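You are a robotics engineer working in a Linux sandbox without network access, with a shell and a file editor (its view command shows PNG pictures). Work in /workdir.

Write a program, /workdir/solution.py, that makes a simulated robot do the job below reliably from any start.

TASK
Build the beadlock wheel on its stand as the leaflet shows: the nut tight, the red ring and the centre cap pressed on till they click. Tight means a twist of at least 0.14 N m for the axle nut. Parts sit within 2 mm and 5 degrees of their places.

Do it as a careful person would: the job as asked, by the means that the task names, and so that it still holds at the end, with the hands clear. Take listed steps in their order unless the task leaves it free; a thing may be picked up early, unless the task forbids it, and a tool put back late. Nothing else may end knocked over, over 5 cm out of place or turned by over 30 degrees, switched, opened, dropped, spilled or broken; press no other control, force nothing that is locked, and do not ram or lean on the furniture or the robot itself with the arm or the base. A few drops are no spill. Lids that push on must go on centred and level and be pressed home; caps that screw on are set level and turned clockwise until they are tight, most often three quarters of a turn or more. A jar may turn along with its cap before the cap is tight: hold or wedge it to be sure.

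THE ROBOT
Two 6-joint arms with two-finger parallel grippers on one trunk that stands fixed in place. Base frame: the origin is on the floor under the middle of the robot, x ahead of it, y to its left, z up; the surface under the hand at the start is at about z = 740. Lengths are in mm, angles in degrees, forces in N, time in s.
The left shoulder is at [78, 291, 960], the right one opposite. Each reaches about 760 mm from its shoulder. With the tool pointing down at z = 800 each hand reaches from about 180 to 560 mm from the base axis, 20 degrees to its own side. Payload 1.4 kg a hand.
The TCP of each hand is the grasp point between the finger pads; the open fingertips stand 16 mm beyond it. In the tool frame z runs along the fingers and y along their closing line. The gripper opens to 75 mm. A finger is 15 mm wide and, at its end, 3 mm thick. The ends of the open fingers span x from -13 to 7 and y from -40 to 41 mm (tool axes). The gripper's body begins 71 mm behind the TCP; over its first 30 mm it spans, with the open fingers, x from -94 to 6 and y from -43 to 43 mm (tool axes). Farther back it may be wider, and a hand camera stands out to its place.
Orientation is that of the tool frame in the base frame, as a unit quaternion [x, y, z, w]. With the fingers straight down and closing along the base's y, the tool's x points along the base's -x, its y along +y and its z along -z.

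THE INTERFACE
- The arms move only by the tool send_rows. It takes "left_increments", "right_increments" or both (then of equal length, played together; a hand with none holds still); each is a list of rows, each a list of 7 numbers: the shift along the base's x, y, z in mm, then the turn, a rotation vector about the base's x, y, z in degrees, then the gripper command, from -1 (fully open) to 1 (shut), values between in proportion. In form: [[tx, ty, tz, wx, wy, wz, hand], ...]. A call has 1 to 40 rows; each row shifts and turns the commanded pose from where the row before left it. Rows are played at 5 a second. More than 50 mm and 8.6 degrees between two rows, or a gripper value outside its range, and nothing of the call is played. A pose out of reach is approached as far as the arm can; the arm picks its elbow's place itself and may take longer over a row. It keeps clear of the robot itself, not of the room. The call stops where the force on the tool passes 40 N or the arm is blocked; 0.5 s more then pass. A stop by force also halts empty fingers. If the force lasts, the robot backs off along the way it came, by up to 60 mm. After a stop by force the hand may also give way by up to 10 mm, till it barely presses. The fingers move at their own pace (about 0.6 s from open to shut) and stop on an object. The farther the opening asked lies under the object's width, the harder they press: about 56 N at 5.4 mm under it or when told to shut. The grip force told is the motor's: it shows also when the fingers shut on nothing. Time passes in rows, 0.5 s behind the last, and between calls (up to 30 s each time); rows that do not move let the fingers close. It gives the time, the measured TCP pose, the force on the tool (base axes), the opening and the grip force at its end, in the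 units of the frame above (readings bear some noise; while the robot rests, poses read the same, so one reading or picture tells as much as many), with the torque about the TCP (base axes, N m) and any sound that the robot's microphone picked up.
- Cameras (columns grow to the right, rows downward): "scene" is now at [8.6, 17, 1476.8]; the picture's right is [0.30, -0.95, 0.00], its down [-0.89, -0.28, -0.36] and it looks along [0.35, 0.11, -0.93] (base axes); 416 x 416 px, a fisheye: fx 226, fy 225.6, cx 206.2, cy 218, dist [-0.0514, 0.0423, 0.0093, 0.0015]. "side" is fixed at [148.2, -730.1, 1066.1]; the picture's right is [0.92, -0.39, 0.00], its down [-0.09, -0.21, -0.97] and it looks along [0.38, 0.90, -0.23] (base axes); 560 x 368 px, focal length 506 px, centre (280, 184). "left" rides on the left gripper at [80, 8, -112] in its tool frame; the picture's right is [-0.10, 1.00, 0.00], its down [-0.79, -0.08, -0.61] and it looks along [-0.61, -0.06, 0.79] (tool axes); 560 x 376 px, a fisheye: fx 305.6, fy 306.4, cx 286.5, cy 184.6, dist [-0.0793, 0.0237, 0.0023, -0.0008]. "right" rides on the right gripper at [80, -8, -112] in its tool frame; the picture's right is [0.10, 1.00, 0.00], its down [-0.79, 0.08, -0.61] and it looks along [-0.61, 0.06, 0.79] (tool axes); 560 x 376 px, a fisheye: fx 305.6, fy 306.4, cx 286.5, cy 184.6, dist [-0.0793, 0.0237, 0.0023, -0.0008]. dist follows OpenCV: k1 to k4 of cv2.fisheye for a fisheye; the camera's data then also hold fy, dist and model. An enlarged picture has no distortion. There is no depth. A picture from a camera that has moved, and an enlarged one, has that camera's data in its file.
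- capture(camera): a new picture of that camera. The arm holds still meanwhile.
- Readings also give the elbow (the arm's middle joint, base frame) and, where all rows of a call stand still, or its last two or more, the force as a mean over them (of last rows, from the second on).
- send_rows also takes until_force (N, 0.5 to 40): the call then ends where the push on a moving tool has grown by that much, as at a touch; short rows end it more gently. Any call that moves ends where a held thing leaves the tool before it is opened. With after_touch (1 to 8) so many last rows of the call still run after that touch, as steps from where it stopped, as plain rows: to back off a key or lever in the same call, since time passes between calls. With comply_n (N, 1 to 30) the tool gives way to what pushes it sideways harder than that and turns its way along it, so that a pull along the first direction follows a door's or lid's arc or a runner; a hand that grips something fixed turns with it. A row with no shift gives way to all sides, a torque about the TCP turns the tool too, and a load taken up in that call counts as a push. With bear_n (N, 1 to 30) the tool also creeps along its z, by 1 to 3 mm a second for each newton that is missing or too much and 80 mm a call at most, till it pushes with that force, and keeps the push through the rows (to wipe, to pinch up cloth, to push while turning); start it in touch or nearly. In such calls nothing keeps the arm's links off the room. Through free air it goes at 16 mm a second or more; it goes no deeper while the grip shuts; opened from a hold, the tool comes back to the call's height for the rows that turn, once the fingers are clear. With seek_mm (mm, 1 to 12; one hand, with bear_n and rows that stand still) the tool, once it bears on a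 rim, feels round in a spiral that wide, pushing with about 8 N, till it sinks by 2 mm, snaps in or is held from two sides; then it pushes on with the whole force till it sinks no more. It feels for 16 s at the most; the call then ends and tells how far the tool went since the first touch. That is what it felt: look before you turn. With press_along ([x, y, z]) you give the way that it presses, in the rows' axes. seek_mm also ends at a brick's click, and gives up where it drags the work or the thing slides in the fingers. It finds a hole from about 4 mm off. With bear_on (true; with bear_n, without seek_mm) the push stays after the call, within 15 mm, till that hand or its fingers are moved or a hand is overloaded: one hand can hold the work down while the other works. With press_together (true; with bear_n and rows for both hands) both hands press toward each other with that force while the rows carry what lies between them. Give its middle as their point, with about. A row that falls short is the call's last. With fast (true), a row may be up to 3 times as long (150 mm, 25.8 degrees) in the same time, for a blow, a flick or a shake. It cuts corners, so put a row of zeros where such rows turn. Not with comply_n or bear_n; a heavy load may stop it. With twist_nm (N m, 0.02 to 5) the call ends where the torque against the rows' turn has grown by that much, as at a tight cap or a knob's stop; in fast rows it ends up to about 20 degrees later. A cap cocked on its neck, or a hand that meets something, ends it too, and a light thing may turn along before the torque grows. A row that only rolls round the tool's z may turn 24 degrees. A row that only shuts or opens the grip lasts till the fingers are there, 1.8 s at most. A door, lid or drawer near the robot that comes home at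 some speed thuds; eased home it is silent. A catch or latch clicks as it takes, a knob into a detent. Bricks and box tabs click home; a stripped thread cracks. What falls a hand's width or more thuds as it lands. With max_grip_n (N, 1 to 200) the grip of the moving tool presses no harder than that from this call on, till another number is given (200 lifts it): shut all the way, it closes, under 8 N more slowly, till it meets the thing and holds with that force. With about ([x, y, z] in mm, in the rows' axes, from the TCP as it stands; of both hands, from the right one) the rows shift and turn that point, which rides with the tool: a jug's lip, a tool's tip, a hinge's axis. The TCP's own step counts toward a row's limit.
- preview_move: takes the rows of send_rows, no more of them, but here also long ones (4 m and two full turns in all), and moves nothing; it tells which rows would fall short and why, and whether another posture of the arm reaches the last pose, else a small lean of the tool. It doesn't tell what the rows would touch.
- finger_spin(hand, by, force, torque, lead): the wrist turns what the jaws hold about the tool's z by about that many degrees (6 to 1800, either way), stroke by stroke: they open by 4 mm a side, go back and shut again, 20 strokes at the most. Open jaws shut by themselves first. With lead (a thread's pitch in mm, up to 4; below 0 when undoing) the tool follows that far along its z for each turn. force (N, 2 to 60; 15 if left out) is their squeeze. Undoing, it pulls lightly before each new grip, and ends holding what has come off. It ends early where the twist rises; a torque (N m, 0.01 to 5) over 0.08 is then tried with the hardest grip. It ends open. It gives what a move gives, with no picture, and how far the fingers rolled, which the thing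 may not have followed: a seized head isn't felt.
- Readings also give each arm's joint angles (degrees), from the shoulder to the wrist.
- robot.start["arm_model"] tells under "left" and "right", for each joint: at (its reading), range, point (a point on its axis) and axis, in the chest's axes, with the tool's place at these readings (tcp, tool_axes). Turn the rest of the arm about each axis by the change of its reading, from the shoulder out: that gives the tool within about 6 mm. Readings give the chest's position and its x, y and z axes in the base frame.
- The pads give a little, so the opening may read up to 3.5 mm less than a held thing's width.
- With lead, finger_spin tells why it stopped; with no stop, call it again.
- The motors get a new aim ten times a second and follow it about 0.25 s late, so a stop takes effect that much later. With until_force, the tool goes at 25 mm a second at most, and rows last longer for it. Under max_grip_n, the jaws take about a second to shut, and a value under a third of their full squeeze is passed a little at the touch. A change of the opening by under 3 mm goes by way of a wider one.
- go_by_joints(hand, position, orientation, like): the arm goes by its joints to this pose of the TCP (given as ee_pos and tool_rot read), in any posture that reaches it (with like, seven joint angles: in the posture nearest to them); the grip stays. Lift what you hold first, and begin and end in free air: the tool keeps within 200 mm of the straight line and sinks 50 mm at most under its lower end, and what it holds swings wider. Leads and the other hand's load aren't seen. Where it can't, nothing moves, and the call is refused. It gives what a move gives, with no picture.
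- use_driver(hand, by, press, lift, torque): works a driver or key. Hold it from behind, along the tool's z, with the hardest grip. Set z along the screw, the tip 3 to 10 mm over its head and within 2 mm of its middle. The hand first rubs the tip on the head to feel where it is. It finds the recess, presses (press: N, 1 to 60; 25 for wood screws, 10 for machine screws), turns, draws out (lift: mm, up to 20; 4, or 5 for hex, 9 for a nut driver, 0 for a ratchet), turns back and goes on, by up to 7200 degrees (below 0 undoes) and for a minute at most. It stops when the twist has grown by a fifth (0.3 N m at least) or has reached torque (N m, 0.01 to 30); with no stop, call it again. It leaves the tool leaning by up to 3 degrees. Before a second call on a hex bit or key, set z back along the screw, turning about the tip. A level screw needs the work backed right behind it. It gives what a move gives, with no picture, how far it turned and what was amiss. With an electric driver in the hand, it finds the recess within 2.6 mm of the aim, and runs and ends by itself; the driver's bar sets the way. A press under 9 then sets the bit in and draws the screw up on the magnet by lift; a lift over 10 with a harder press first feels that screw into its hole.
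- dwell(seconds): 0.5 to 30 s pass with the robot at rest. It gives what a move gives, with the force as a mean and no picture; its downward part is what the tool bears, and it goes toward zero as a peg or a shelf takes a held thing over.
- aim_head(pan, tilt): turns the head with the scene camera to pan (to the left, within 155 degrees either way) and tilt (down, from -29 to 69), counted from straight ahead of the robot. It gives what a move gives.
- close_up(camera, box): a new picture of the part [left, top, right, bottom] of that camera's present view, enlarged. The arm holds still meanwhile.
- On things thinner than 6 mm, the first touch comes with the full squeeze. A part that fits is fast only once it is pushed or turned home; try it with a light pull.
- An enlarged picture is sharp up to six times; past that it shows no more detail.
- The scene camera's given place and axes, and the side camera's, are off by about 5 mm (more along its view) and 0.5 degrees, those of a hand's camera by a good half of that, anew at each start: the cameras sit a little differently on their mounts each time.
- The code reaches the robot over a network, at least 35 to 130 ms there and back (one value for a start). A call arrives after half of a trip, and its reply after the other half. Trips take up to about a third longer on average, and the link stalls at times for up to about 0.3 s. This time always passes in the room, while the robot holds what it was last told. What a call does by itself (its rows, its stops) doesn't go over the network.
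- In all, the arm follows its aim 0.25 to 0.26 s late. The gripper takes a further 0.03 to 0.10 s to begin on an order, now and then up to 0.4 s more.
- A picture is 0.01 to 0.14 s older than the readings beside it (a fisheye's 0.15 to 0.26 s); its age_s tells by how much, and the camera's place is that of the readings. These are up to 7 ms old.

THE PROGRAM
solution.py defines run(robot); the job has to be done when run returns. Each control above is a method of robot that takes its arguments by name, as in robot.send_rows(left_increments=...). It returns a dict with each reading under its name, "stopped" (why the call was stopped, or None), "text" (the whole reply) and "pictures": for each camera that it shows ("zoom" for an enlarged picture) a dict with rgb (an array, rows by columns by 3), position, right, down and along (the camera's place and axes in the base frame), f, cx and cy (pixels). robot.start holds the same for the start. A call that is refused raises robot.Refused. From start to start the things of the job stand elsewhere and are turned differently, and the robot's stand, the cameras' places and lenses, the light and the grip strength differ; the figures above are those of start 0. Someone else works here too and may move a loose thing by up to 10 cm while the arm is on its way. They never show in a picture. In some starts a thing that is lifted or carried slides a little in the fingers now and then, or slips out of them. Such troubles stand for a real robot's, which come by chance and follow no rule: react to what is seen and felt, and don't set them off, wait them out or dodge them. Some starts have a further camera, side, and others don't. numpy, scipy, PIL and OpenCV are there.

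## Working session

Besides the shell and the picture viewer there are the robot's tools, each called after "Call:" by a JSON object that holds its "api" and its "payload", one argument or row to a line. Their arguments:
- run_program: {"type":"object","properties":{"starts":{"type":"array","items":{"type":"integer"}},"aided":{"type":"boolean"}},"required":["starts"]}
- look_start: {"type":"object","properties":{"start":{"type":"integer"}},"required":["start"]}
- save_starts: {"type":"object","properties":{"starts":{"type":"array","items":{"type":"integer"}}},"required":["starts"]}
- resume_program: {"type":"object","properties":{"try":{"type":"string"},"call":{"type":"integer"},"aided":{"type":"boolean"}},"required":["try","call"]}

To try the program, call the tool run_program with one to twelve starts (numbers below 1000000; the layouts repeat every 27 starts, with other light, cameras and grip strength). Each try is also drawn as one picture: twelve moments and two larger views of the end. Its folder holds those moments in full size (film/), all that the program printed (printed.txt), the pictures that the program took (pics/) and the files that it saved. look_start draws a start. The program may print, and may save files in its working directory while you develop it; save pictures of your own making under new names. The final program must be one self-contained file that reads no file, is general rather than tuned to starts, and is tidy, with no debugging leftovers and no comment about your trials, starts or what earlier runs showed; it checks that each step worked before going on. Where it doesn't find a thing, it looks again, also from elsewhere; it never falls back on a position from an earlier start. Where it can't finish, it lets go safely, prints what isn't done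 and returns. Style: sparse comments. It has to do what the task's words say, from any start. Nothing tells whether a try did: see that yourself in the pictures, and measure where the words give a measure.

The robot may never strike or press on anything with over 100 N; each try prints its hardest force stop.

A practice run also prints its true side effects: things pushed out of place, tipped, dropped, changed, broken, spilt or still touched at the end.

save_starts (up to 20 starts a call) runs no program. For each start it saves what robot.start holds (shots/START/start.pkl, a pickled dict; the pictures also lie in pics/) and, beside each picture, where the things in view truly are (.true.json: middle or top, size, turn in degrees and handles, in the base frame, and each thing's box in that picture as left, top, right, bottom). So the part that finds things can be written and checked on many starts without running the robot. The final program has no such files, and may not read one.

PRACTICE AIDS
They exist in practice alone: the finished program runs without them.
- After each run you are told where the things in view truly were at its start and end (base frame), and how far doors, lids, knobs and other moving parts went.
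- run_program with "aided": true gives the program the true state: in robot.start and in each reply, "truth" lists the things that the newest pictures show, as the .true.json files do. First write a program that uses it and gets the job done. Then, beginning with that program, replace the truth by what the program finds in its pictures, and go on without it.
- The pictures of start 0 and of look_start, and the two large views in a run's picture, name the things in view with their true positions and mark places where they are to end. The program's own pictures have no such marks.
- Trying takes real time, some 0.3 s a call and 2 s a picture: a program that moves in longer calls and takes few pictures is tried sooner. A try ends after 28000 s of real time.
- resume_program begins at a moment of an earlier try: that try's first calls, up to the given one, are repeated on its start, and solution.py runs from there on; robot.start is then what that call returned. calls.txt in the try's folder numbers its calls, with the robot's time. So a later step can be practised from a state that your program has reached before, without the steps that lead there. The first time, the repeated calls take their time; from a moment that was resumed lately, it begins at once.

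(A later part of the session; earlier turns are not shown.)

```bash
cd /workdir; cat base.py arm.py dev.py
```

```text
import contextlib
import copy
import itertools

import numpy as np
import cv2
from scipy.spatial.transform import Rotation as Rot

UP = np.array([0.0, 0.0, 1.0])
TABLE = 740.0


def unit(v):
    return np.asarray(v, float) / np.linalg.norm(v)


def turn(vec_deg):
    return cv2.Rodrigues(np.radians(np.asarray(vec_deg, float)))[0]


def turn_of(matrix):
    return Rot.from_matrix(matrix).as_rotvec(degrees=True)


def tool_axes(heading, lean):
    """Fingers down, leaning out by `lean` toward `heading`, closing across it."""
    return turn([0, 0, heading]) @ turn([0, -lean, 0]) @ np.diag([-1.0, 1.0, -1.0])


class Pose:
    def __init__(self, p, R=None):
        self.p = np.array(p, float)
        self.R = np.eye(3) if R is None else np.array(R, float)

    def __matmul__(self, other):
        return Pose(self.p + self.R @ other.p, self.R @ other.R)

    def inv(self):
        return Pose(-self.R.T @ self.p, self.R.T)

    def at(self, pts):
        return np.asarray(pts, float) @ self.R.T + self.p

    def local(self, pts):
        return (np.asarray(pts, float) - self.p) @ self.R

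    def shifted(self, d):
        return Pose(self.p + d, self.R)

    def turned(self, vec_deg, about):
        S = turn(vec_deg)
        return Pose(about + S @ (self.p - about), S @ self.R)

    def to(self, other):
        """The shift and the turn that lead to another pose."""
        return np.r_[other.p - self.p, turn_of(other.R @ self.R.T)]

    def plus(self, step):
        return Pose(self.p + step[:3], turn(step[3:]) @ self.R)

    @property
    def tilt(self):
        return np.degrees(np.arccos(np.clip(self.R[2, 2], -1, 1)))

    @property
    def yaw(self):
        return np.degrees(np.arctan2(self.R[1, 0] - self.R[0, 1], self.R[0, 0] + self.R[1, 1]))


class Cam:
    def __init__(self, pic):
        self.rgb = pic.get("rgb")
        self.p = np.array(pic["position"], float)
        u, _, vt = np.linalg.svd(np.array([pic["right"], pic["down"], pic["along"]], float).T)
        self.R = u @ vt
        self.f = np.array([pic["f"], pic.get("fy", pic["f"])], float)
        self.c = np.array([pic["cx"], pic["cy"]], float)
        self.k = np.array(pic["dist"], float) if pic.get("model") == "fisheye" else None

    def pixels(self, pts):
        v = (np.asarray(pts, float) - self.p) @ self.R
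        if self.k is None:
            return v[..., :2] / v[..., 2:] * self.f + self.c
        r = np.hypot(v[..., 0], v[..., 1]) + 1e-9
        t = np.arctan2(r, v[..., 2])
        t = t * (1 + sum(k * t ** (2 * i + 2) for i, k in enumerate(self.k)))
        return v[..., :2] * (t / r)[..., None] * self.f + self.c

    def rays(self, uv):
        m = (np.asarray(uv, float) - self.c) / self.f
        if self.k is None:
            v = np.concatenate([m, np.ones_like(m[..., :1])], -1)
        else:
            ts = np.linspace(0, 1.4, 300)
            r = np.linalg.norm(m, axis=-1, keepdims=True) + 1e-9
            t = np.interp(r, ts * (1 + sum(k * ts ** (2 * i + 2) for i, k in enumerate(self.k))), ts)
            v = np.concatenate([m / r * np.sin(t), np.cos(t)], -1)
        return v / np.linalg.norm(v, axis=-1, keepdims=True) @ self.R.T

    def on_plane(self, uv, z):
        d = self.rays(uv)
        return self.p + d * ((z - self.p[2]) / np.minimum(d[..., 2:], -1e-3))

    def placed(self, pose):
        other = copy.copy(self)
        other.p, other.R = pose.p, pose.R
        return other

    @property
    def pose(self):
        return Pose(self.p, self.R)


class Kinematics:
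    def __init__(self, model, chest):
        keep = [0, 1, 3, 4, 5, 6]
        self.q0 = np.array(model["at"], float)[keep]
        self.lim = np.array(model["range"], float)[keep]
        self.lim[2, 0] = 16
        self.pts = np.array(model["point"], float)[keep] + chest
        self.axes = np.array([unit(a) for a in np.array(model["axis"], float)[keep]])
        self.tcp = np.array(model["tcp"], float) + chest
        u, _, vt = np.linalg.svd(np.array(model["tool_axes"], float).T)
        self.R0 = u @ vt

    def forward(self, q):
        """The tool's pose, and a point and the direction of each joint's axis."""
        R, t = np.eye(3), np.zeros(3)
        pts, axes = [], []
        for a, p, d in zip(self.axes, self.pts, np.radians(q - self.q0)):
            pts.append(R @ p + t)
            axes.append(R @ a)
            S = cv2.Rodrigues(a * d)[0]
            t = R @ (p - S @ p) + t
            R = R @ S
        return Pose(R @ self.tcp + t, R @ self.R0), np.array(pts), np.array(axes)

    def inverse(self, goal, q):
        q, last = np.array(q, float), np.inf
        for i in range(50):
            now, pts, axes = self.forward(q)
            e = np.r_[goal.p - now.p, 200 * cv2.Rodrigues(goal.R @ now.R.T)[0].ravel()]
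            miss = np.linalg.norm(e)
            if miss < 0.02:
                return q
            if i > 8 and miss > 0.98 * last:
                break
            last = miss
            J = np.c_[np.cross(axes, now.p - pts), 200 * axes].T
            dq = np.degrees(np.linalg.solve(J.T @ J + 30 * np.eye(6), J.T @ e))
            q = np.clip(q + dq * min(1, 30 / np.abs(dq).max()), *self.lim.T)
        return None


class Trouble(Exception):
    pass


class Slipped(Trouble):
    pass


class StandLost(Trouble):
    pass


class Calibration:
    """Where the tool truly is at given joint readings: a Kalman filter on joint offsets, sag and a local rest."""

    DOUBT = np.r_[[2.0] * 6, 0, 0.6, 0.6, 2, 1.5, 0.8, 7, 7, 6, 0.5, 0.5, 0.5, [0.8] * 3, [0.35] * 3, [1.0] * 3, [0.2] * 3]

    def __init__(self, kin):
        self.kin, self.x, self.P = kin, np.zeros(30), np.diag(self.DOUBT ** 2)
        self.last = None

    def nearness(self, tool):
        return 0.0 if self.last is None else np.exp(-np.linalg.norm(self.last.to(tool) * [1, 1, 1, 3, 3, 3]) / 250)

    def weights(self, q):
        tool, pts, axes = self.kin.forward(q)
        return tool, (np.cross((pts[3] + tool.p) / 2 - pts, -UP) * axes).sum(1) / 300, pts, axes

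    def tool(self, q):
        told, load, _, _ = self.weights(q)
        tool = self.kin.forward(q + self.x[:6] + self.x[6:12] * load)[0]
        tool = tool.turned(self.x[15:18], np.array([400, 0, TABLE])).shifted(self.x[12:15])
        return (tool @ Pose(self.x[18:21], turn(self.x[21:24]))).plus(self.x[24:] * self.nearness(told))

    def joints(self, goal, q, rounds=6):
        aim = goal
        for _ in range(rounds):
            q = self.kin.inverse(aim.plus(self.tool(q).to(self.kin.forward(q)[0])) if aim is goal else aim, q)
            if q is None:
                return None
            miss = self.tool(q).to(goal)
            if np.abs(miss).max() < 0.04:
                break
            aim = self.kin.forward(q)[0].plus(miss)
        return q

    def slopes(self, q, point):
        tool, load, pts, axes = self.weights(q)

        def spin(ways, centres):
            return np.c_[np.radians(np.cross(ways, point - centres)), ways].T

        def slide(ways):
            return np.c_[ways, np.zeros((3, 3))].T

        eye, joints = np.eye(3), spin(axes, pts)
        return np.hstack([joints, joints * load, slide(eye), spin(eye, np.array([400, 0, TABLE])),
                          slide(tool.R.T), spin(tool.R.T, tool.p), slide(eye), spin(eye, tool.p)])

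    def come_to(self, q):
        told = self.kin.forward(q)[0]
        keep = np.r_[np.ones(24), np.full(6, 0.7 * self.nearness(told))]
        self.x, self.last = self.x * keep, told
        self.P = self.P * np.outer(keep, keep) + np.diag((1 - keep ** 2) * self.DOUBT ** 2)

    def spread(self, q, point):
        J = self.slopes(q, point)
        return J @ self.P @ J.T

    def learn(self, q, mount, seen, noise, gate=45):
        J = self.slopes(q, seen.p)
        S = J @ self.P @ J.T + noise
        gain, before = self.P @ J.T @ np.linalg.inv(S), self.x
        miss = (self.tool(q) @ mount).to(seen)
        if miss @ np.linalg.solve(S, miss) > gate:
            return False
        for _ in range(3):
            self.x = before + gain @ ((self.tool(q) @ mount).to(seen) + J @ (self.x - before))
        self.P = self.P - gain @ J @ self.P
        return True


class Arm:
    """One arm, steered in joint space so that the lag that friction leaves in each joint can be made up for."""

    LAG = np.array([[-0.25, -1.55, -0.8, -0.7, -0.45, -0.45], [0.25, 1.2, 0.55, 0.55, 0.45, 0.45]])
    RUN_UP = np.array([0.45, 0.8, 0.9, 0.9, 0.9, 1.0])
    STIFFNESS = np.array([80, 80, 80, 40, 10, 10])

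    def __init__(self, robot, side):
        start = robot.start
        self.robot, self.side, self.sign = robot, side, 1 if side == "left" else -1
        self.kin = Kinematics(start["arm_model"][side], np.array(start["chest position"], float))
        self.cal = Calibration(self.kin)
        self.grip, self.holding, self.taken, self.span, self.heard = -1.0, [], None, 0.0, ""
        self.read(start)
        self.sent, self.aim = self.told, self.q.copy()
        self.lag, self.rising, self.slope = self.LAG.copy(), np.ones(6, bool), UP
        self.lens = Cam(start["pictures"][side])
        self.nominal = self.mount = self.told.inv() @ self.lens.pose

    def read(self, reply):
        s = self.side
        self.reply, self.gap = reply, reply[s + "_finger_gap"]
        self.heard += str(reply.get("heard", ""))
        self.force, self.torque = np.array(reply[s + "_contact_force"]), np.array(reply[s + "_torque"])
        self.told = Pose(reply[s + "_ee_pos"], Rot.from_quat(reply[s + "_tool_rot"]).as_matrix())
        q = np.array(reply[s + "_joint angles"], float)[[0, 1, 3, 4, 5, 6]]
        tool, pts, axes = self.kin.forward(q)
        weight = np.repeat([1 / 0.12, 1 / 0.08], 3)
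        J = np.c_[np.radians(np.cross(axes, tool.p - pts)), axes].T * weight[:, None]
        self.q = q + np.linalg.solve(J.T @ J + np.eye(6) / 0.05 ** 2, J.T @ (tool.to(self.told) * weight))

    @property
    def tool(self):
        return self.cal.tool(self.q)

    def bearing(self, point):
        return np.degrees(np.arctan2(point[1] - self.kin.pts[0, 1], point[0] - self.kin.pts[0, 0]))

    def joints(self, goal, q=None):
        q = self.cal.joints(goal, self.q if q is None else q)
        if q is None:
            raise Trouble("a pose is out of the %s arm's reach" % self.side)
        return q

    def send(self, aims, hold=1, **options):
        """Plays joint aims as rows, which count in tenths. Gives why they ended early, if they did."""
        rows, pose, why = [], self.sent, None
        for aim in aims:
            goal = self.kin.forward(aim)[0]
            way = pose.to(goal)
            rows_long = max(np.linalg.norm(way[:3]) / 48, np.linalg.norm(way[3:]) / 8.3) / (3 if options.get("fast") else 1)
            for left in range(max(int(np.ceil(rows_long)), 1), 0, -1):
                step = np.round(pose.to(goal) / left, 1)
                rows.append([*step.tolist(), self.grip])
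                pose = pose.plus(step)
        rows += [[0.0] * 6 + [self.grip]] * hold
        for i in range(0, len(rows), 40):
            self.read(self.robot.send_rows(**{self.side + "_increments": rows[i:i + 40]}, **options))
            why = self.reply["stopped"] or next((k for k in self.reply if "reach" in k), None)
            if why:
                note("STOPPED", why)
                self.take_stock()
                break
        else:
            self.sent, self.aim = pose, aims[-1] if len(aims) else self.aim
        if self.holding and ("left the tool" in str(why) or self.gap < self.span - 6):
            raise Slipped("a part slipped out of the %s hand" % self.side)
        return why

    def take_stock(self):
        """After rows that ended early, makes the commanded pose the measured one."""
        self.sent, self.aim = self.told, self.q.copy()
        try:
            self.read(self.robot.go_by_joints(hand=self.side, position=self.told.p.tolist(), like=self.reply[self.side + "_joint angles"],
                                              orientation=self.reply[self.side + "_tool_rot"]))
        except self.robot.Refused as e:
            note("REFUSED", e)

    def leads(self, path):
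        """Aims that carry each joint along a path against its friction."""
        aims, mark, lag = [], self.q, self.LAG.mean(0)
        for q in path:
            moves = np.abs(q - mark) > 0.12
            lag = np.where(moves, np.where(q > mark, self.LAG[1], self.LAG[0]), lag)
            mark = np.where(moves, q, mark)
            aims.append(q + lag)
        return aims

    def give(self, force, torque=(0, 0, 0)):
        """How far the aims must lie off the joints for the tool to bear with a force and a torque."""
        tool, pts, axes = self.kin.forward(self.q)
        return np.degrees((np.cross(axes, tool.p - pts) @ force / 1000 + axes @ torque) / self.STIFFNESS)

    def line(self, goal, step=20.0, start=None, q=None):
        """Joint angles along the straight way to a pose, slowing toward its end."""
        start, path = start or self.tool, []
        way = start.to(goal)
        n = int(np.ceil(1.3 * max(np.linalg.norm(way[:3]) / step, np.linalg.norm(way[3:]) / 6, 0.5)))
        for t in np.arange(1, n + 1) / n:
            q = self.joints(start.plus(way * (t + 0.3 * np.sin(np.pi * t) * t)), q)
            path.append(q)
        return path

    def move(self, goal, step=20.0, hold=1):
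        return self.send(self.leads(self.line(goal, step)), hold)

    def rise(self, by, step=20.0, hold=1):
        return self.move(self.tool.shifted(UP * by), step, hold)

    def fall(self, goal, top, bottom):
        """Joint angles from one height over a pose to another, with no joint turning back before the pose."""
        path, way = [], 2 * self.rising - 1
        for z in [*np.linspace(top, bottom, max(int(np.ceil((top - bottom) / 4)), 2) + 1), min(bottom, 5), 0]:
            path.append(self.joints(goal.shifted(self.slope * z), path[-1] if path else None))
        return (np.minimum.accumulate((path * way)[::-1])[::-1] * way)[:-2]

    def hover(self, goal, height, slope=UP):
        """Comes down to a height over a pose with each joint running as it will to the end, and learns their lag."""
        q, self.slope = self.joints(goal), slope
        last = q - self.joints(goal.shifted(slope * 6), q)
        self.rising = np.where(np.abs(last) > 0.04, last > 0, self.rising)
        way, which = 2 * self.rising - 1, (self.rising.astype(int), np.arange(6))
        path = self.fall(goal, height + 14, height)
        path[:2] -= np.outer([1, 0.5], way * np.maximum(self.RUN_UP - way * (path[2] - path[0]), 0))
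        why = self.send(self.leads(self.line(self.cal.tool(path[0]), 12)) + list(path[1:] + self.lag[which]), 2)
        if not why:
            note("    lag", self.aim - self.q - self.lag[which], way)
            self.lag[which] += 0.6 * (np.clip(self.aim - self.q, self.LAG[which] - 1, self.LAG[which] + 1) - self.lag[which])
        return why

    def astray(self, goal, height):
        """How far the tool is from where it should hover over a pose."""
        return np.linalg.norm(self.cal.tool(self.fall(goal, height + 14, height)[-1]).p - self.tool.p)

    def sink(self, goal, press=0.0):
        """Goes on down from hovering."""
        aims = list(self.fall(goal, self.tool.p[2] - goal.p[2], 0)[1:] + self.lag[self.rising.astype(int), np.arange(6)])
        return self.send(aims + [aims[-1] + self.give(-UP * press)] * (press > 0), 2)

    def wiggle(self, size=1.0, roll=0.0):
        """Keeps bearing down while the wrist circles, so that a part finds its way in."""
        middle = np.r_[self.aim[:3], self.aim[3:] - self.lag[self.rising.astype(int), np.arange(6)][3:]]
        swings = [[0, 0, 0, (0.65 + 0.5 * s) * np.cos(a), (0.45 + 1.2 * s) * np.sin(a), roll * np.sin(a * 1.5)]
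                  for a, s in zip(np.arange(12) * np.pi / 3, np.linspace(0.4, 1, 12) * size)]
        return self.send([*(middle + swings), middle, self.aim], 2)

    def swing(self, q_end, hold=1):
        """Goes by the joints, never lower than the straight way."""
        a, b = self.kin.forward(self.q)[0], self.kin.forward(q_end)[0]
        n = int(np.ceil(1.3 * max(np.linalg.norm(b.p - a.p) / 35, np.abs(q_end - self.q).max() / 6, 1)))
        path = []
        for t in np.arange(1, n + 1) / n:
            t += 0.3 * np.sin(np.pi * t) * t
            q = self.q + t * (q_end - self.q)
            pose = self.kin.forward(q)[0]
            sag = a.p[2] + t * (b.p[2] - a.p[2]) - pose.p[2]
            raised = self.kin.inverse(pose.shifted(UP * sag), q) if sag > 1 else q
            path.append(q if raised is None else raised)
        return self.send(self.leads(path), hold)

    def press(self, force, rows=3):
        """Bears straight down from where the tool stands."""
        end = self.q + self.LAG.mean(0) + self.give(-UP * force) + np.sign(self.give(-UP)) * np.ptp(self.LAG, axis=0) * [0, 0.5, 0.3, 0, 0, 0]
        return self.send([self.aim + (end - self.aim) * t for t in np.arange(1, rows + 1) / rows], 2)

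    def relax(self):
        return self.send([self.q + self.LAG.mean(0)])

    def open_to(self, gap, hold=2, **options):
        self.grip = float(np.clip(1 - gap / 37.6, -1, 1))
        self.send([], hold, **options)

PARTS={v:k for k,v in NAMES.items()}
np.set_printoptions(suppress=True,precision=2,linewidth=200)
def note(*a):
    with open('log.txt','a') as f: print(*[round(float(x),2) if isinstance(x,(float,np.floating)) else x for x in a],file=f)
log=note
def show(name,pic,items,others=(),size=560):
    im=(255*(pic.rgb/255.)**.6).astype(np.uint8)
    for s,p in items:
        for q in pic.visible(s,p,others)[1]: cv2.circle(im,(int(q[0]*16),int(q[1]*16)),10,(0,255,0),-1,cv2.LINE_AA,4)
    show.n=getattr(show,'n',0)+1
    cv2.imwrite('%02d_%s.png'%(show.n,name),im[:,:,::-1])
def cheat(robot,room,eyes):
    s=int(np.argmin(np.linalg.norm(np.array(LEFT)-robot.start['left_ee_pos'],axis=1)))
    for k,(x,y,a) in LAY[s].items():
        if k=='STAND': room.stand=Pose([x,y,TABLE],turn([0,0,a+90]))
        else: room.places[globals()[k]]=Pose([x,y,TABLE],turn([0,0,a]))
    eyes.mat=Pose(room.stand.p,room.stand.R)

def side(robot,name='side'):
    pass

def dump(pic,arm,eyes):
    import pickle
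    def P(p): return None if p is None else (p.p,p.R)
    N={v:k for k,v in PARTS.items()};r=eyes.room
    with open('dump.pkl','ab') as f: pickle.dump(dict(pose=P(arm.tool@pic.mount),mount=P(pic.mount),gap=arm.gap,side=arm.side,q=arm.q,t=arm.reply['time'],mat=P(eyes.mat),stand=P(r.stand),
      places={N[s]:P(p) for s,p in r.places.items()},built=[(N[s],P(p)) for s,p in r.built],holding=[(N[s],P(p)) for s,p in arm.holding],f=pic.f[0],c=pic.c),f)

import time as _time
class timed:
    T={};t0=_time.time();now=0
    def __init__(s,r): s.r=r
    def __getattr__(s,k):
        f=getattr(s.r,k)
        if k in('start','Refused'): return f
        def g(**kw):
            t=_time.time();x=f(**kw);e=timed.T.setdefault(k,[0,0]);e[0]+=1;e[1]+=_time.time()-t;timed.now=x.get('time',timed.now);timed.last=x
            if 'heard' in x: note('HEARD',x['heard'])
            return x
        return g
    @staticmethod
    def report(): return 'sim %.0f real %.0f cpu %.0f'%(timed.now,_time.time()-timed.t0,_time.process_time()),{k:(v[0],round(v[1])) for k,v in timed.T.items()}
```

```bash
cd /workdir; cat plan.py bench.py
```

```text
TRAVEL = TABLE + 135
SHOULDER_PLATE = np.array([164.0, 435, 868])


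class Pinch:
    """A grip across a part: its width there, the opening before it, the heights of the fingertips and of the contact."""

    def __init__(self, width, opening, low, bite, feel=False):
        self.width, self.opening, self.low, self.bite, self.feel = width, opening, low, bite, feel
        self.leans, self.mounting = {0: 0.8, 10: 0.5, 20: 1.5, 30: 4, 40: 6, 45: 8, 50: 9, 52: 10, -20: 5, -30: 7}, (0, 10, 20, 30)

    def tool(self, foot, heading, lean):
        edge = [(x, 0, z) for z, x, _, _ in FINGER[:5]] + [(x, 0, z) for z, _, x, _ in FINGER[4::-1]]
        pad = np.array(edge) @ tool_axes(0, lean).T
        level = pad[:, 2].min() + self.bite - self.low
        cuts = [a[0] + (b - a)[0] * (level - a[2]) / (b - a)[2] for a, b in zip(pad, np.roll(pad, 1, 0)) if (a[2] < level) != (b[2] < level)]
        middle = min(np.mean(cuts), min(cuts) + 9)
        return Pose(foot, turn([0, 0, heading])) @ Pose([-middle, 0, self.bite - level], tool_axes(0, lean))

    def slope(self, tool):
        return UP


class WallPinch:
    """A slanting grip on the tyre's wall: one finger on the bore's edge, the other off the table under the shoulder."""

    width, opening, low, feel = 43, 58, 0, True
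    leans = mounting = {45: 0, -45: 0, 40: 1, -40: 1}

    def slope(self, tool):
        return UP - 0.6 * tool.R[:, 2] * [1, 1, 0]

    def tool(self, foot, heading, lean):
        c, s = np.cos(np.radians(lean)), abs(np.sin(np.radians(lean)))
        r, z = np.array([55.5, 2.5 * s]) + self.opening / 2 * np.array([-c, s]) + 15.5 * np.array([s, c])
        return Pose(foot, turn([0, 0, heading])) @ Pose([-3.5, -np.sign(lean) * r, z], turn([lean, 0, 0]) @ tool_axes(0, 0))


def hand_points(gap):
    """Points on the fingers, and on the gripper's body, wrist, camera and line of sight, in the tool's frame."""
    fingers = [(x, s * (gap / 2 + y), z) for z, x0, x1, t in FINGER for x in np.linspace(x0, x1, 4) for y in (0, t) for s in (-1, 1)]
    body = [(x, y * wide, z) for x in np.linspace(-94, 10, 6) for y in np.linspace(-1, 1, 5) for wide, z in ((44, -71), (66, -101))]
    wrist = [(-45 + 42 * np.cos(a), 42 * np.sin(a), z) for a in np.arange(8) * np.pi / 4 for z in (-130, -170, -210)]
    lens = [(80, 0, -112) + turn([0, -38, 0]) @ c for c in itertools.product((-15, 0, 15), (-23, 0, 23), (-28, 4))]
    boom = [(x, 0, -100 - x / 3) for x in (25, 45, 65)]
    sight = [(80 * t, 0, -112 * t) for t in (0.7, 0.8, 0.9)]
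    return np.array(fingers, float), np.array(body + wrist + lens + boom + sight, float)


def off_plate(pts):
    return np.max(np.c_[pts[:, 0], np.abs(pts[:, 1]), pts[:, 2]] - SHOULDER_PLATE, axis=1)


class Room:
    """What the hands must keep off."""

    def __init__(self):
        self.layout, self.stand, self.places, self.built = None, None, {}, []

    def stacked(self):
        return [(AXLE, self.stand)] + [(shape, self.stand @ at) for shape, at in self.built]

    def stack(self):
        return Group([(STAND, Pose([0, 0, 0])), *self.built])

    def may_hold(self, shape, point):
        """Whether a part could stand at a point: between the table's edge and the leaflet, and off the other things."""
        taken = [(self.stand.p, 55)] + [(pose.p, other.radius) for other, pose in self.places.items() if other is not shape]
        return -212 < self.layout.local(point)[0] < 180 and all(
            np.linalg.norm((point - p)[:2]) > r + min(shape.radius, 25) - 6 for p, r in taken)

    def distance(self, pts, without=()):
        z, found = pts[:, 2], [off_plate(pts)]
        on_stand = np.abs(self.stand.local(pts))
        found.append(np.max(on_stand - [55, 62, 12], axis=1))
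        for shape, pose in [*self.places.items(), *self.stacked()]:
            if shape not in without and not (AXLE in without and pose.p[2] > TABLE + 5):
                found.append(np.maximum(np.hypot(*(pts - pose.p).T[:2]) - shape.radius, z - pose.p[2] - shape.height))
        return np.min(found, axis=0)

    def free_spots(self, shape, arm):
        """Places on the mat where a part can be put down, handiest first."""
        spots = self.layout.at([(x, y, 0) for x in range(-150, 51, 25) for y in range(-175, 176, 25)])
        room = self.distance(spots + 5 * UP, (shape,)) - shape.radius
        cost = np.abs(np.linalg.norm((spots - arm.kin.pts[0])[:, :2], axis=1) - 420) - 3 * np.minimum(room, 50)
        return [spots[i] for i in np.argsort(cost) if room[i] > 22 and spots[i, 0] > 275]

    def clearance(self, tool, gap, without=()):
        fingers, body = (tool.at(pts) for pts in hand_points(gap))
        off_leaflet = (145 - self.layout.local(body) @ [0.8, 0, -0.6]).min()
        return min(self.distance(fingers, without).min() + 3, self.distance(body).min() - 4, body[:, 2].min() - TABLE - 4, off_leaflet)


def posture(arm, tool):
    """Joint angles for a pose, and a cost that grows as they near their limits."""
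    out = tool.p[:2] - arm.kin.pts[0, :2]
    if np.linalg.norm(out) > 740:
        return None, np.inf
    bearing = np.degrees(np.arctan2(out[1], out[0]))
    seed = arm.kin.q0 + [0, 10, 0, 0, 0, 0]
    here = arm.kin.forward(seed)[0].p[:2] - arm.kin.pts[0, :2]
    seed[0] += (bearing - np.degrees(np.arctan2(here[1], here[0]))) * arm.kin.axes[0, 2]
    seed[5] = 0
    q = arm.cal.joints(tool, seed, 2)
    if q is None:
        return None, np.inf
    margin = np.minimum(q - arm.kin.lim[:, 0], arm.kin.lim[:, 1] - q)
    return (q, np.exp(([0, 0, 24, 0, 0, 0] - margin) / [10, 10, 18, 6, 10, 14]).sum() * 6) if margin.min() > 3 else (None, np.inf)


def aloft(tool):
    return tool.shifted(UP * max(TRAVEL - tool.p[2], 0))


def pose_cost(arm, room, tool, gap, without):
    """How awkward it is to come down on a pose from the travelling height."""
    q, cost = posture(arm, tool)
    if q is None:
        return np.inf
    told = arm.kin.forward(q)[0].at(np.vstack(hand_points(gap)))
    free = min(off_plate(told).min() - 6, *(room.clearance(pose, gap, without) for pose in (tool, aloft(tool))))
    return np.inf if free < 2 else max(cost, posture(arm, aloft(tool))[1]) + 15 * np.exp(-free / 5)


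def sixths(angle):
    return (angle + 30) % 60 - 30


def best_landing(arm, room, held, gap, foot, yaw=None):
    """The cost and the yaw of the best way to set a held part upright on a spot; `yaw` is asked up to sixths of a turn."""
    ahead = (Pose([0, 0, 0], tool_axes(arm.bearing(foot), 0)) @ held).yaw
    yaws = ahead + np.arange(-120, 121, 20) if yaw is None else ahead + sixths(yaw - ahead) + np.arange(-120, 121, 60)
    best = (np.inf, None)
    for y in sorted(yaws, key=lambda y: abs(y - ahead)):
        if abs(y - ahead) / 60 < best[0]:
            tool = Pose(foot, turn([0, 0, y])) @ held.inv()
            best = min(best, (abs(y - ahead) / 60 + pose_cost(arm, room, tool, gap, (AXLE,)), y), key=lambda b: b[0])
    return best


def grips(arms, shape, leans, place):
    """The ways to take a part, cheapest first by their lean and twist: cost, arm, heading and lean."""
    ways = []
    for arm, (lean, cost) in itertools.product(arms, leans.items()):
        bearing = arm.bearing(place.p)
        twists = np.arange(-120, 121, 15) if cost < 6 else np.arange(-60, 61, 5)
        if shape is HUB:
            twists = sixths(place.yaw - bearing) + np.arange(-120, 121, 60)
        ways += [(cost + abs(twist) / 60, arm, bearing + twist, lean) for twist in twists]
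    return sorted(ways, key=lambda way: way[0])


def best_grip(arms, room, shape, grip, leans, place, onward, failed=()):
    """The best way to take a part; onward(arm, held) is the cost of what follows."""
    best, later = (np.inf, None, None, None), {}
    for cost, arm, heading, lean in grips(arms, shape, {lean: grip.leans[lean] for lean in leans}, place):
        if cost >= best[0]:
            break
        cost += 3 * sum(way[0] is arm and abs(way[1] - heading) < 25 and way[2] == lean for way in failed)
        tool = grip.tool(place.p, heading, lean)
        alike = arm, lean, round(sixths(place.yaw - heading)) * shape.sixfold
        if cost + later.get(alike, 0) < best[0]:
            cost += pose_cost(arm, room, tool, grip.opening, (shape, AXLE) if place.p[2] > TABLE + 5 else (shape,))
            if cost < best[0] and shape is TYRE and posture(arm, tool.shifted(70 * grip.slope(tool)))[0] is None:
                continue
            if cost < best[0] and alike not in later:
                later[alike] = onward(arm, tool.inv() @ place)
            best = min(best, (cost + later.get(alike, 0), arm, heading, lean), key=lambda b: b[0])
    return best


class Eyes:
    """Finds things with the hand cameras, which are placed in the room by the mat's grid."""

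    def __init__(self, robot, room):
        self.robot, self.room = robot, room
        self.mat, self.anchored = None, []

    def survey(self, pan):
        """Finds the stand and as many parts as it can with the head camera."""
        room, pics = self.room, []
        self.robot.aim_head(pan=pan, tilt=58)
        head = Cam(self.robot.capture(camera="scene")["pictures"]["scene"])
        for x, y in itertools.product((300, 600), (-290, -40, 210, 480)):
            u, v = (int(c) for c in np.clip(head.pixels([x, y, TABLE]), 50, len(head.rgb) - 50))
            pics.append(Picture(self.robot.close_up(camera="scene", box=[u - 50, v - 50, u + 50, v + 50])["pictures"]["zoom"]))
        heading = grid_heading(pics)
        stand, score = search(pics, STAND, np.array([450, 80, TABLE]), 480, yaws=(heading, heading + 90))
        note("survey", heading, stand and stand.p, stand and stand.yaw, score)
        if score < 0.3:
            return False
        room.layout = room.stand = self.mat = stand @ Pose([0, 0, 0], turn([0, 0, 180 * (stand.R[0, 0] < 0)]))
        for shape in (RING, NUT, TYRE, BACK, FRONT, BRASS, CAP, HUB):
            pose, score = search(pics, shape, stand.p, 330, room)
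            note("   ", pose and pose.p, score)
            if score > (0.3 if shape is HUB else 0.38):
                room.places[shape] = pose
        return True

    def snap(self, arm, point, size):
        """An enlarged hand picture, about `size` mm wide at a point."""
        cam = arm.lens.placed(arm.tool @ arm.mount)
        h, w = cam.rgb.shape[:2]
        half = int(np.clip(size / 2 * cam.f[0] / np.linalg.norm(point - cam.p), 47, h / 2 - 1))
        u, v = (int(c) for c in np.clip(cam.pixels(point), half, [w - half, h - half]))
        pic = Picture(self.robot.close_up(camera=arm.side, box=[u - half, v - half, u + half, v + half])["pictures"]["zoom"])
        pic.mount = arm.mount @ (arm.told @ arm.nominal).inv() @ pic.pose
        pic.mark_fingers(pic.mount, arm.gap)
        dump(pic, arm, self)
        return pic.placed(arm.tool @ pic.mount)

    def fit_fingers(self, arm):
        """Finds how the camera sits on the hand by the outline of the open fingers."""
        pic = self.snap(arm, arm.tool.p, 150)
        pic, pic.hand = pic.placed(pic.mount), None
        lines = [(FINGER_OUTLINE + [0, arm.gap / 2, 0]) * [1, side, 1] for side in (-1, 1)]
        fingers = Shape([(0, 0), (1, 0), (1, 1)], [], marks=np.vstack([segment(a, b, 0.5) for c in lines for a, b in zip(c, c[1:])]))
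        _, uv, normal = pic.visible(fingers, Pose([0, 0, 0]))
        px = pic.f[0] / 150
        fits = [refine(pic, fingers, Pose(pic.R @ np.r_[shift / px, 0]), [4, 4, 4, 0.2, 0.2, 0.2], widths=COARSE_TO_FINE)
                for shift, _ in pic.slides(uv, normal, 9 * px)]
        pose, score = max(fits, key=lambda fit: fit[1])
        note("fingers", pose.p, score)
        if score > 0.55:
            arm.mount = arm.mount.shifted(-pose.p)
        return score > 0.55

    def covered(self, pic, arm):
        """The pixels where known things hide the mat."""
        room, mask = self.room, pic.hand[2].copy()
        hulls = [room.stand.at(list(itertools.product((-59, 59), (-66, 66), (0, 13))))]
        bodies = [*room.places.items(), *room.stacked(), *[(shape, arm.tool @ pose) for shape, pose in arm.holding]]
        hulls += [pose.at(np.vstack([circle(shape.radius + 3, z, gap=20)[:, :3] for z in (0, shape.height)])) for shape, pose in bodies]
        for pts in hulls:
            if ((pts - pic.p) @ pic.R[:, 2]).min() > 10:
                cv2.fillConvexPoly(mask, cv2.convexHull(pic.pixels(pts).round().astype(np.int32)), 1)
        return mask > 0

    def wide_views(self, arm):
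        """Wide hand pictures: the middle of the view, then its sides, first the one toward the stand."""
        cam = arm.lens.placed(arm.tool @ arm.mount)
        middle, *sides = cam.p + 200 * cam.rays([(286, 130), (170, 130), (400, 130)])
        yield self.snap(arm, middle, 400)
        for point in sorted(sides, key=lambda point: np.linalg.norm(point - self.room.stand.p)):
            yield self.snap(arm, point, 150)

    def by_grid(self, pic, arm):
        found = grid_pose(pic, self.mat, self.covered(pic, arm))
        if found is None or np.trace(found[1][:3, :3]) > 2.0 ** 2:
            return None
        return found[0], found[1] + np.diag([0.1, 0.1, 0.1, 0.03, 0.03, 0.03]) ** 2

    def anchor(self, arm):
        """Ties an arm to the mat's squares by the stand."""
        room = self.room
        arm.cal.come_to(arm.q)
        for wide in self.wide_views(arm):
            found = self.by_grid(wide, arm)
            if not found:
                continue
            seen, noise = found
            close = self.snap(arm, room.stand.at([0, 0, 25]), 230)
            close = close.placed(seen @ wide.pose.inv() @ close.pose)
            stand, score = find_upright(close, room.stack(), room.stand, 45, count=5)
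            note("anchor", wide.pose.to(seen), stand.p - room.stand.p, stand.yaw, score)
            if score < 0.35:
                continue
            shift = (room.stand.p - stand.p) * [1, 1, 0]
            if self.anchored:
                shift = self.mat.R @ (np.round(shift @ self.mat.R / PITCH) * PITCH)
            else:
                self.mat = self.mat.shifted(shift)
            if arm.cal.learn(arm.q, wide.mount, seen.shifted(shift), noise):
                room.stand = stand.shifted(shift)
                self.anchored.append(arm)
                return True
        return False

    def learn_from(self, pic, arm):
        found = self.by_grid(pic, arm)
        if not found:
            return False
        seen, noise = found
        weight = np.linalg.inv(arm.cal.spread(arm.q, seen.p) + noise)
        options = [seen.shifted(self.mat.R @ [i * PITCH, j * PITCH, 0]) for i in (-1, 0, 1) for j in (-1, 0, 1)]
        seen = min(options, key=lambda pose: pic.pose.to(pose) @ weight @ pic.pose.to(pose))
        note("   fix", pic.pose.to(seen), round(pic.pose.to(seen) @ weight @ pic.pose.to(seen)), np.sqrt(np.diag(noise)[:3]))
        return arm.cal.learn(arm.q, pic.mount, seen, noise)

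    def fix(self, arm):
        """Finds where the hand truly is."""
        arm.cal.come_to(arm.q)
        for pic in self.wide_views(arm):
            self.learn_from(pic, arm)
            if arm.cal.spread(arm.q, arm.tool.p)[2, 2] < 0.4 ** 2:
                return
        note("WEAK FIX", arm.cal.spread(arm.q, arm.tool.p)[2, 2] ** .5)

    def locate(self, arm, shape, pose, reach):
        """The pose of an upright part on the table near where it is thought to be, or None."""
        pic = self.snap(arm, pose.at([0, 0, shape.height / 2]), 2 * (shape.radius + reach) + 16)
        others = [(other, at) for other, at in self.room.places.items() if other is not shape] + self.room.stacked()
        pose, score = find_upright(pic, shape, pose, reach, others)
        note("   locate", pose.p, pose.yaw, score, has_colour(pic, shape, pose))
        show("locate", pic, [(shape, pose)], others)
        return pose if score > 0.3 else None

    def sees(self, arm, point):
        cam = arm.lens.placed(arm.tool @ arm.mount)
        u, v = cam.pixels(point)
        return 70 < u < 490 and 15 < v < 200 and np.linalg.norm(point - cam.p) < 1.9 * (cam.p[2] - TABLE)

    def look_round(self, arm, shape, point):
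        """Searches the table round a point for a part."""
        pic = self.snap(arm, point, 190 + 2 * shape.radius)
        pose, score = search([pic], shape, point, 105, self.room)
        note("look round", point, None if pose is None else pose.p, score)
        return self.locate(arm, shape, pose, 8) if score > 0.3 else None

    def in_grip(self, arm, shape, pose):
        """Measures how a part that still stands on its ground lies between the shut fingers."""
        self.fix(arm)
        pic = self.snap(arm, pose.at([0, 0, shape.height / 2]), 2 * min(shape.radius, 40) + 50)
        across = arm.tool.R[:, 1]
        if shape is not TYRE:
            pose = pose.shifted(across * (across @ (arm.tool.p - pose.at([0, 0, shape.height / 2]))))
        seen, score = fit_near(pic, shape, [pose], pose, [2, 2, 0.02, 1, 1, 5] if shape is not TYRE else [3, 3, 2, 5, 5, 0], (), 4)
        note("   grip", pose.to(seen), score)
        show("grip", pic, [(shape, seen)])
        arm.taken = arm.tool.inv() @ (seen if score > 0.3 else pose)
        arm.holding = [(shape, arm.taken)]

    def in_hand(self, pic, arm, others=(), settled=True):
        """Brings the pose of the held part in the tool's frame up to date. Gives the fit's score."""
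        (shape, held), tool = arm.holding[0], pic.pose @ pic.mount.inv()
        pose, pinch = tool @ held, tool.at([0, 0, 9])
        best = fit_near(pic, shape, [pose], pose, [0.6, 0.4, 0.5, 0.8, 1.2, 1], others, 2, tool.R)
        if shape is TYRE:
            turns = [(a, b, 0) for a in range(-40, 41, 8) for b in (-8, 0, 8)] if not settled else [(4, 0, 0), (-4, 0, 0)]
        else:
            turns = [(0, b, 0) for b in ((-20, -10, 10, 20) if not settled else (-7, 7))]
        guesses = [pose] + [pose.turned(tool.R @ a, pinch) for a in turns]
        loose = fit_near(pic, shape, guesses, None, [4, 3, 4, 6, 6, 6] if shape is TYRE else [1, 1, 1, 2, 6, 6], others, 8, tool.R)
        note("   hand", held.to(tool.inv() @ best[0]), best[1], held.to(tool.inv() @ loose[0]), loose[1])
        turned = np.linalg.norm(best[0].to(loose[0])[3:])
        pose, score = loose if loose[1] > best[1] + 0.05 + min(0.015 * turned, 0.15) else best
        if shape is not TYRE:
            # One picture tells little of depth, so the gripped spot is taken to slide straight down only.
            first = tool @ arm.taken
            spot = [0, 0, np.clip(first.local(pinch)[2], 0, shape.height)]
            ray = pose.at(spot) - pic.p
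            pose = pose.shifted(ray * ((first.at(spot) - pose.at(spot))[:2] @ ray[:2]) / (ray[:2] @ ray[:2]))
            note("      since grip", first.to(pose))
        show("held", pic, [(shape, pose)], others)
        if score > 0.25:
            arm.holding = [(shape, tool.inv() @ pose)]
        return score

    def felt_at(self, arm, higher):
        """Moves the held part's pose along the line of sight, where touch shows it to be higher than it seemed."""
        shape, held = arm.holding[0]
        ray = held.p - arm.mount.p
        shift = ray * higher / (arm.tool.R @ ray)[2]
        arm.taken, arm.holding = arm.taken.shifted(shift), [(shape, held.shifted(shift))]
        note("felt", shift)

    def at_stand(self, arm):
        """One look at the stand and at what the hand holds over it: the stand's pose as this arm sees it, or None."""
        room = self.room
        pic = self.snap(arm, room.stand.at([0, 0, 45]), 175)
        arm.cal.come_to(arm.q)
        sure = self.learn_from(pic, arm)
        pic = pic.placed(arm.tool @ pic.mount)
        if arm.holding:
            self.in_hand(pic, arm, room.stacked())
        others = [(shape, arm.tool @ pose) for shape, pose in arm.holding]
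        stack = room.stack()
        stand, score = fit_near(pic, stack, [room.stand], room.stand, [3, 3, 0.2, 0.05, 0.05, 1] if sure else [3, 3, 1, 0.2, 0.2, 1], others, 8)
        if sure:
            still = refine(pic, stack, room.stand, [0.2, 0.2, 0.1, 0.02, 0.02, 0.1], others, widths=COARSE_TO_FINE[2:])
            note("   still", room.stand.to(still[0]), still[1], room.stand.to(stand), score)
            if score < max(still[1] + 0.08, 0.35):
                stand, score = still
            else:
                room.stand = stand
        note("   stand", room.stand.to(stand), score, sure)
        show("stand", pic, [(stack, stand)], others)
        return stand if score > 0.25 else None

    def find_stand(self, arm):
        """Searches for the stand round its last place."""
        room = self.room
        self.fix(arm)
        pic = self.snap(arm, room.stand.p, 400)
        stack = room.stack()
        stand, score = max((find_upright(pic, stack, room.stand.turned([0, 0, yaw], room.stand.p), 115, room.places.items())
                            for yaw in range(-60, 61, 12)), key=lambda fit: fit[1])
        note("find stand", room.stand.to(stand), score)
        if score > 0.3:
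            room.stand = stand
```

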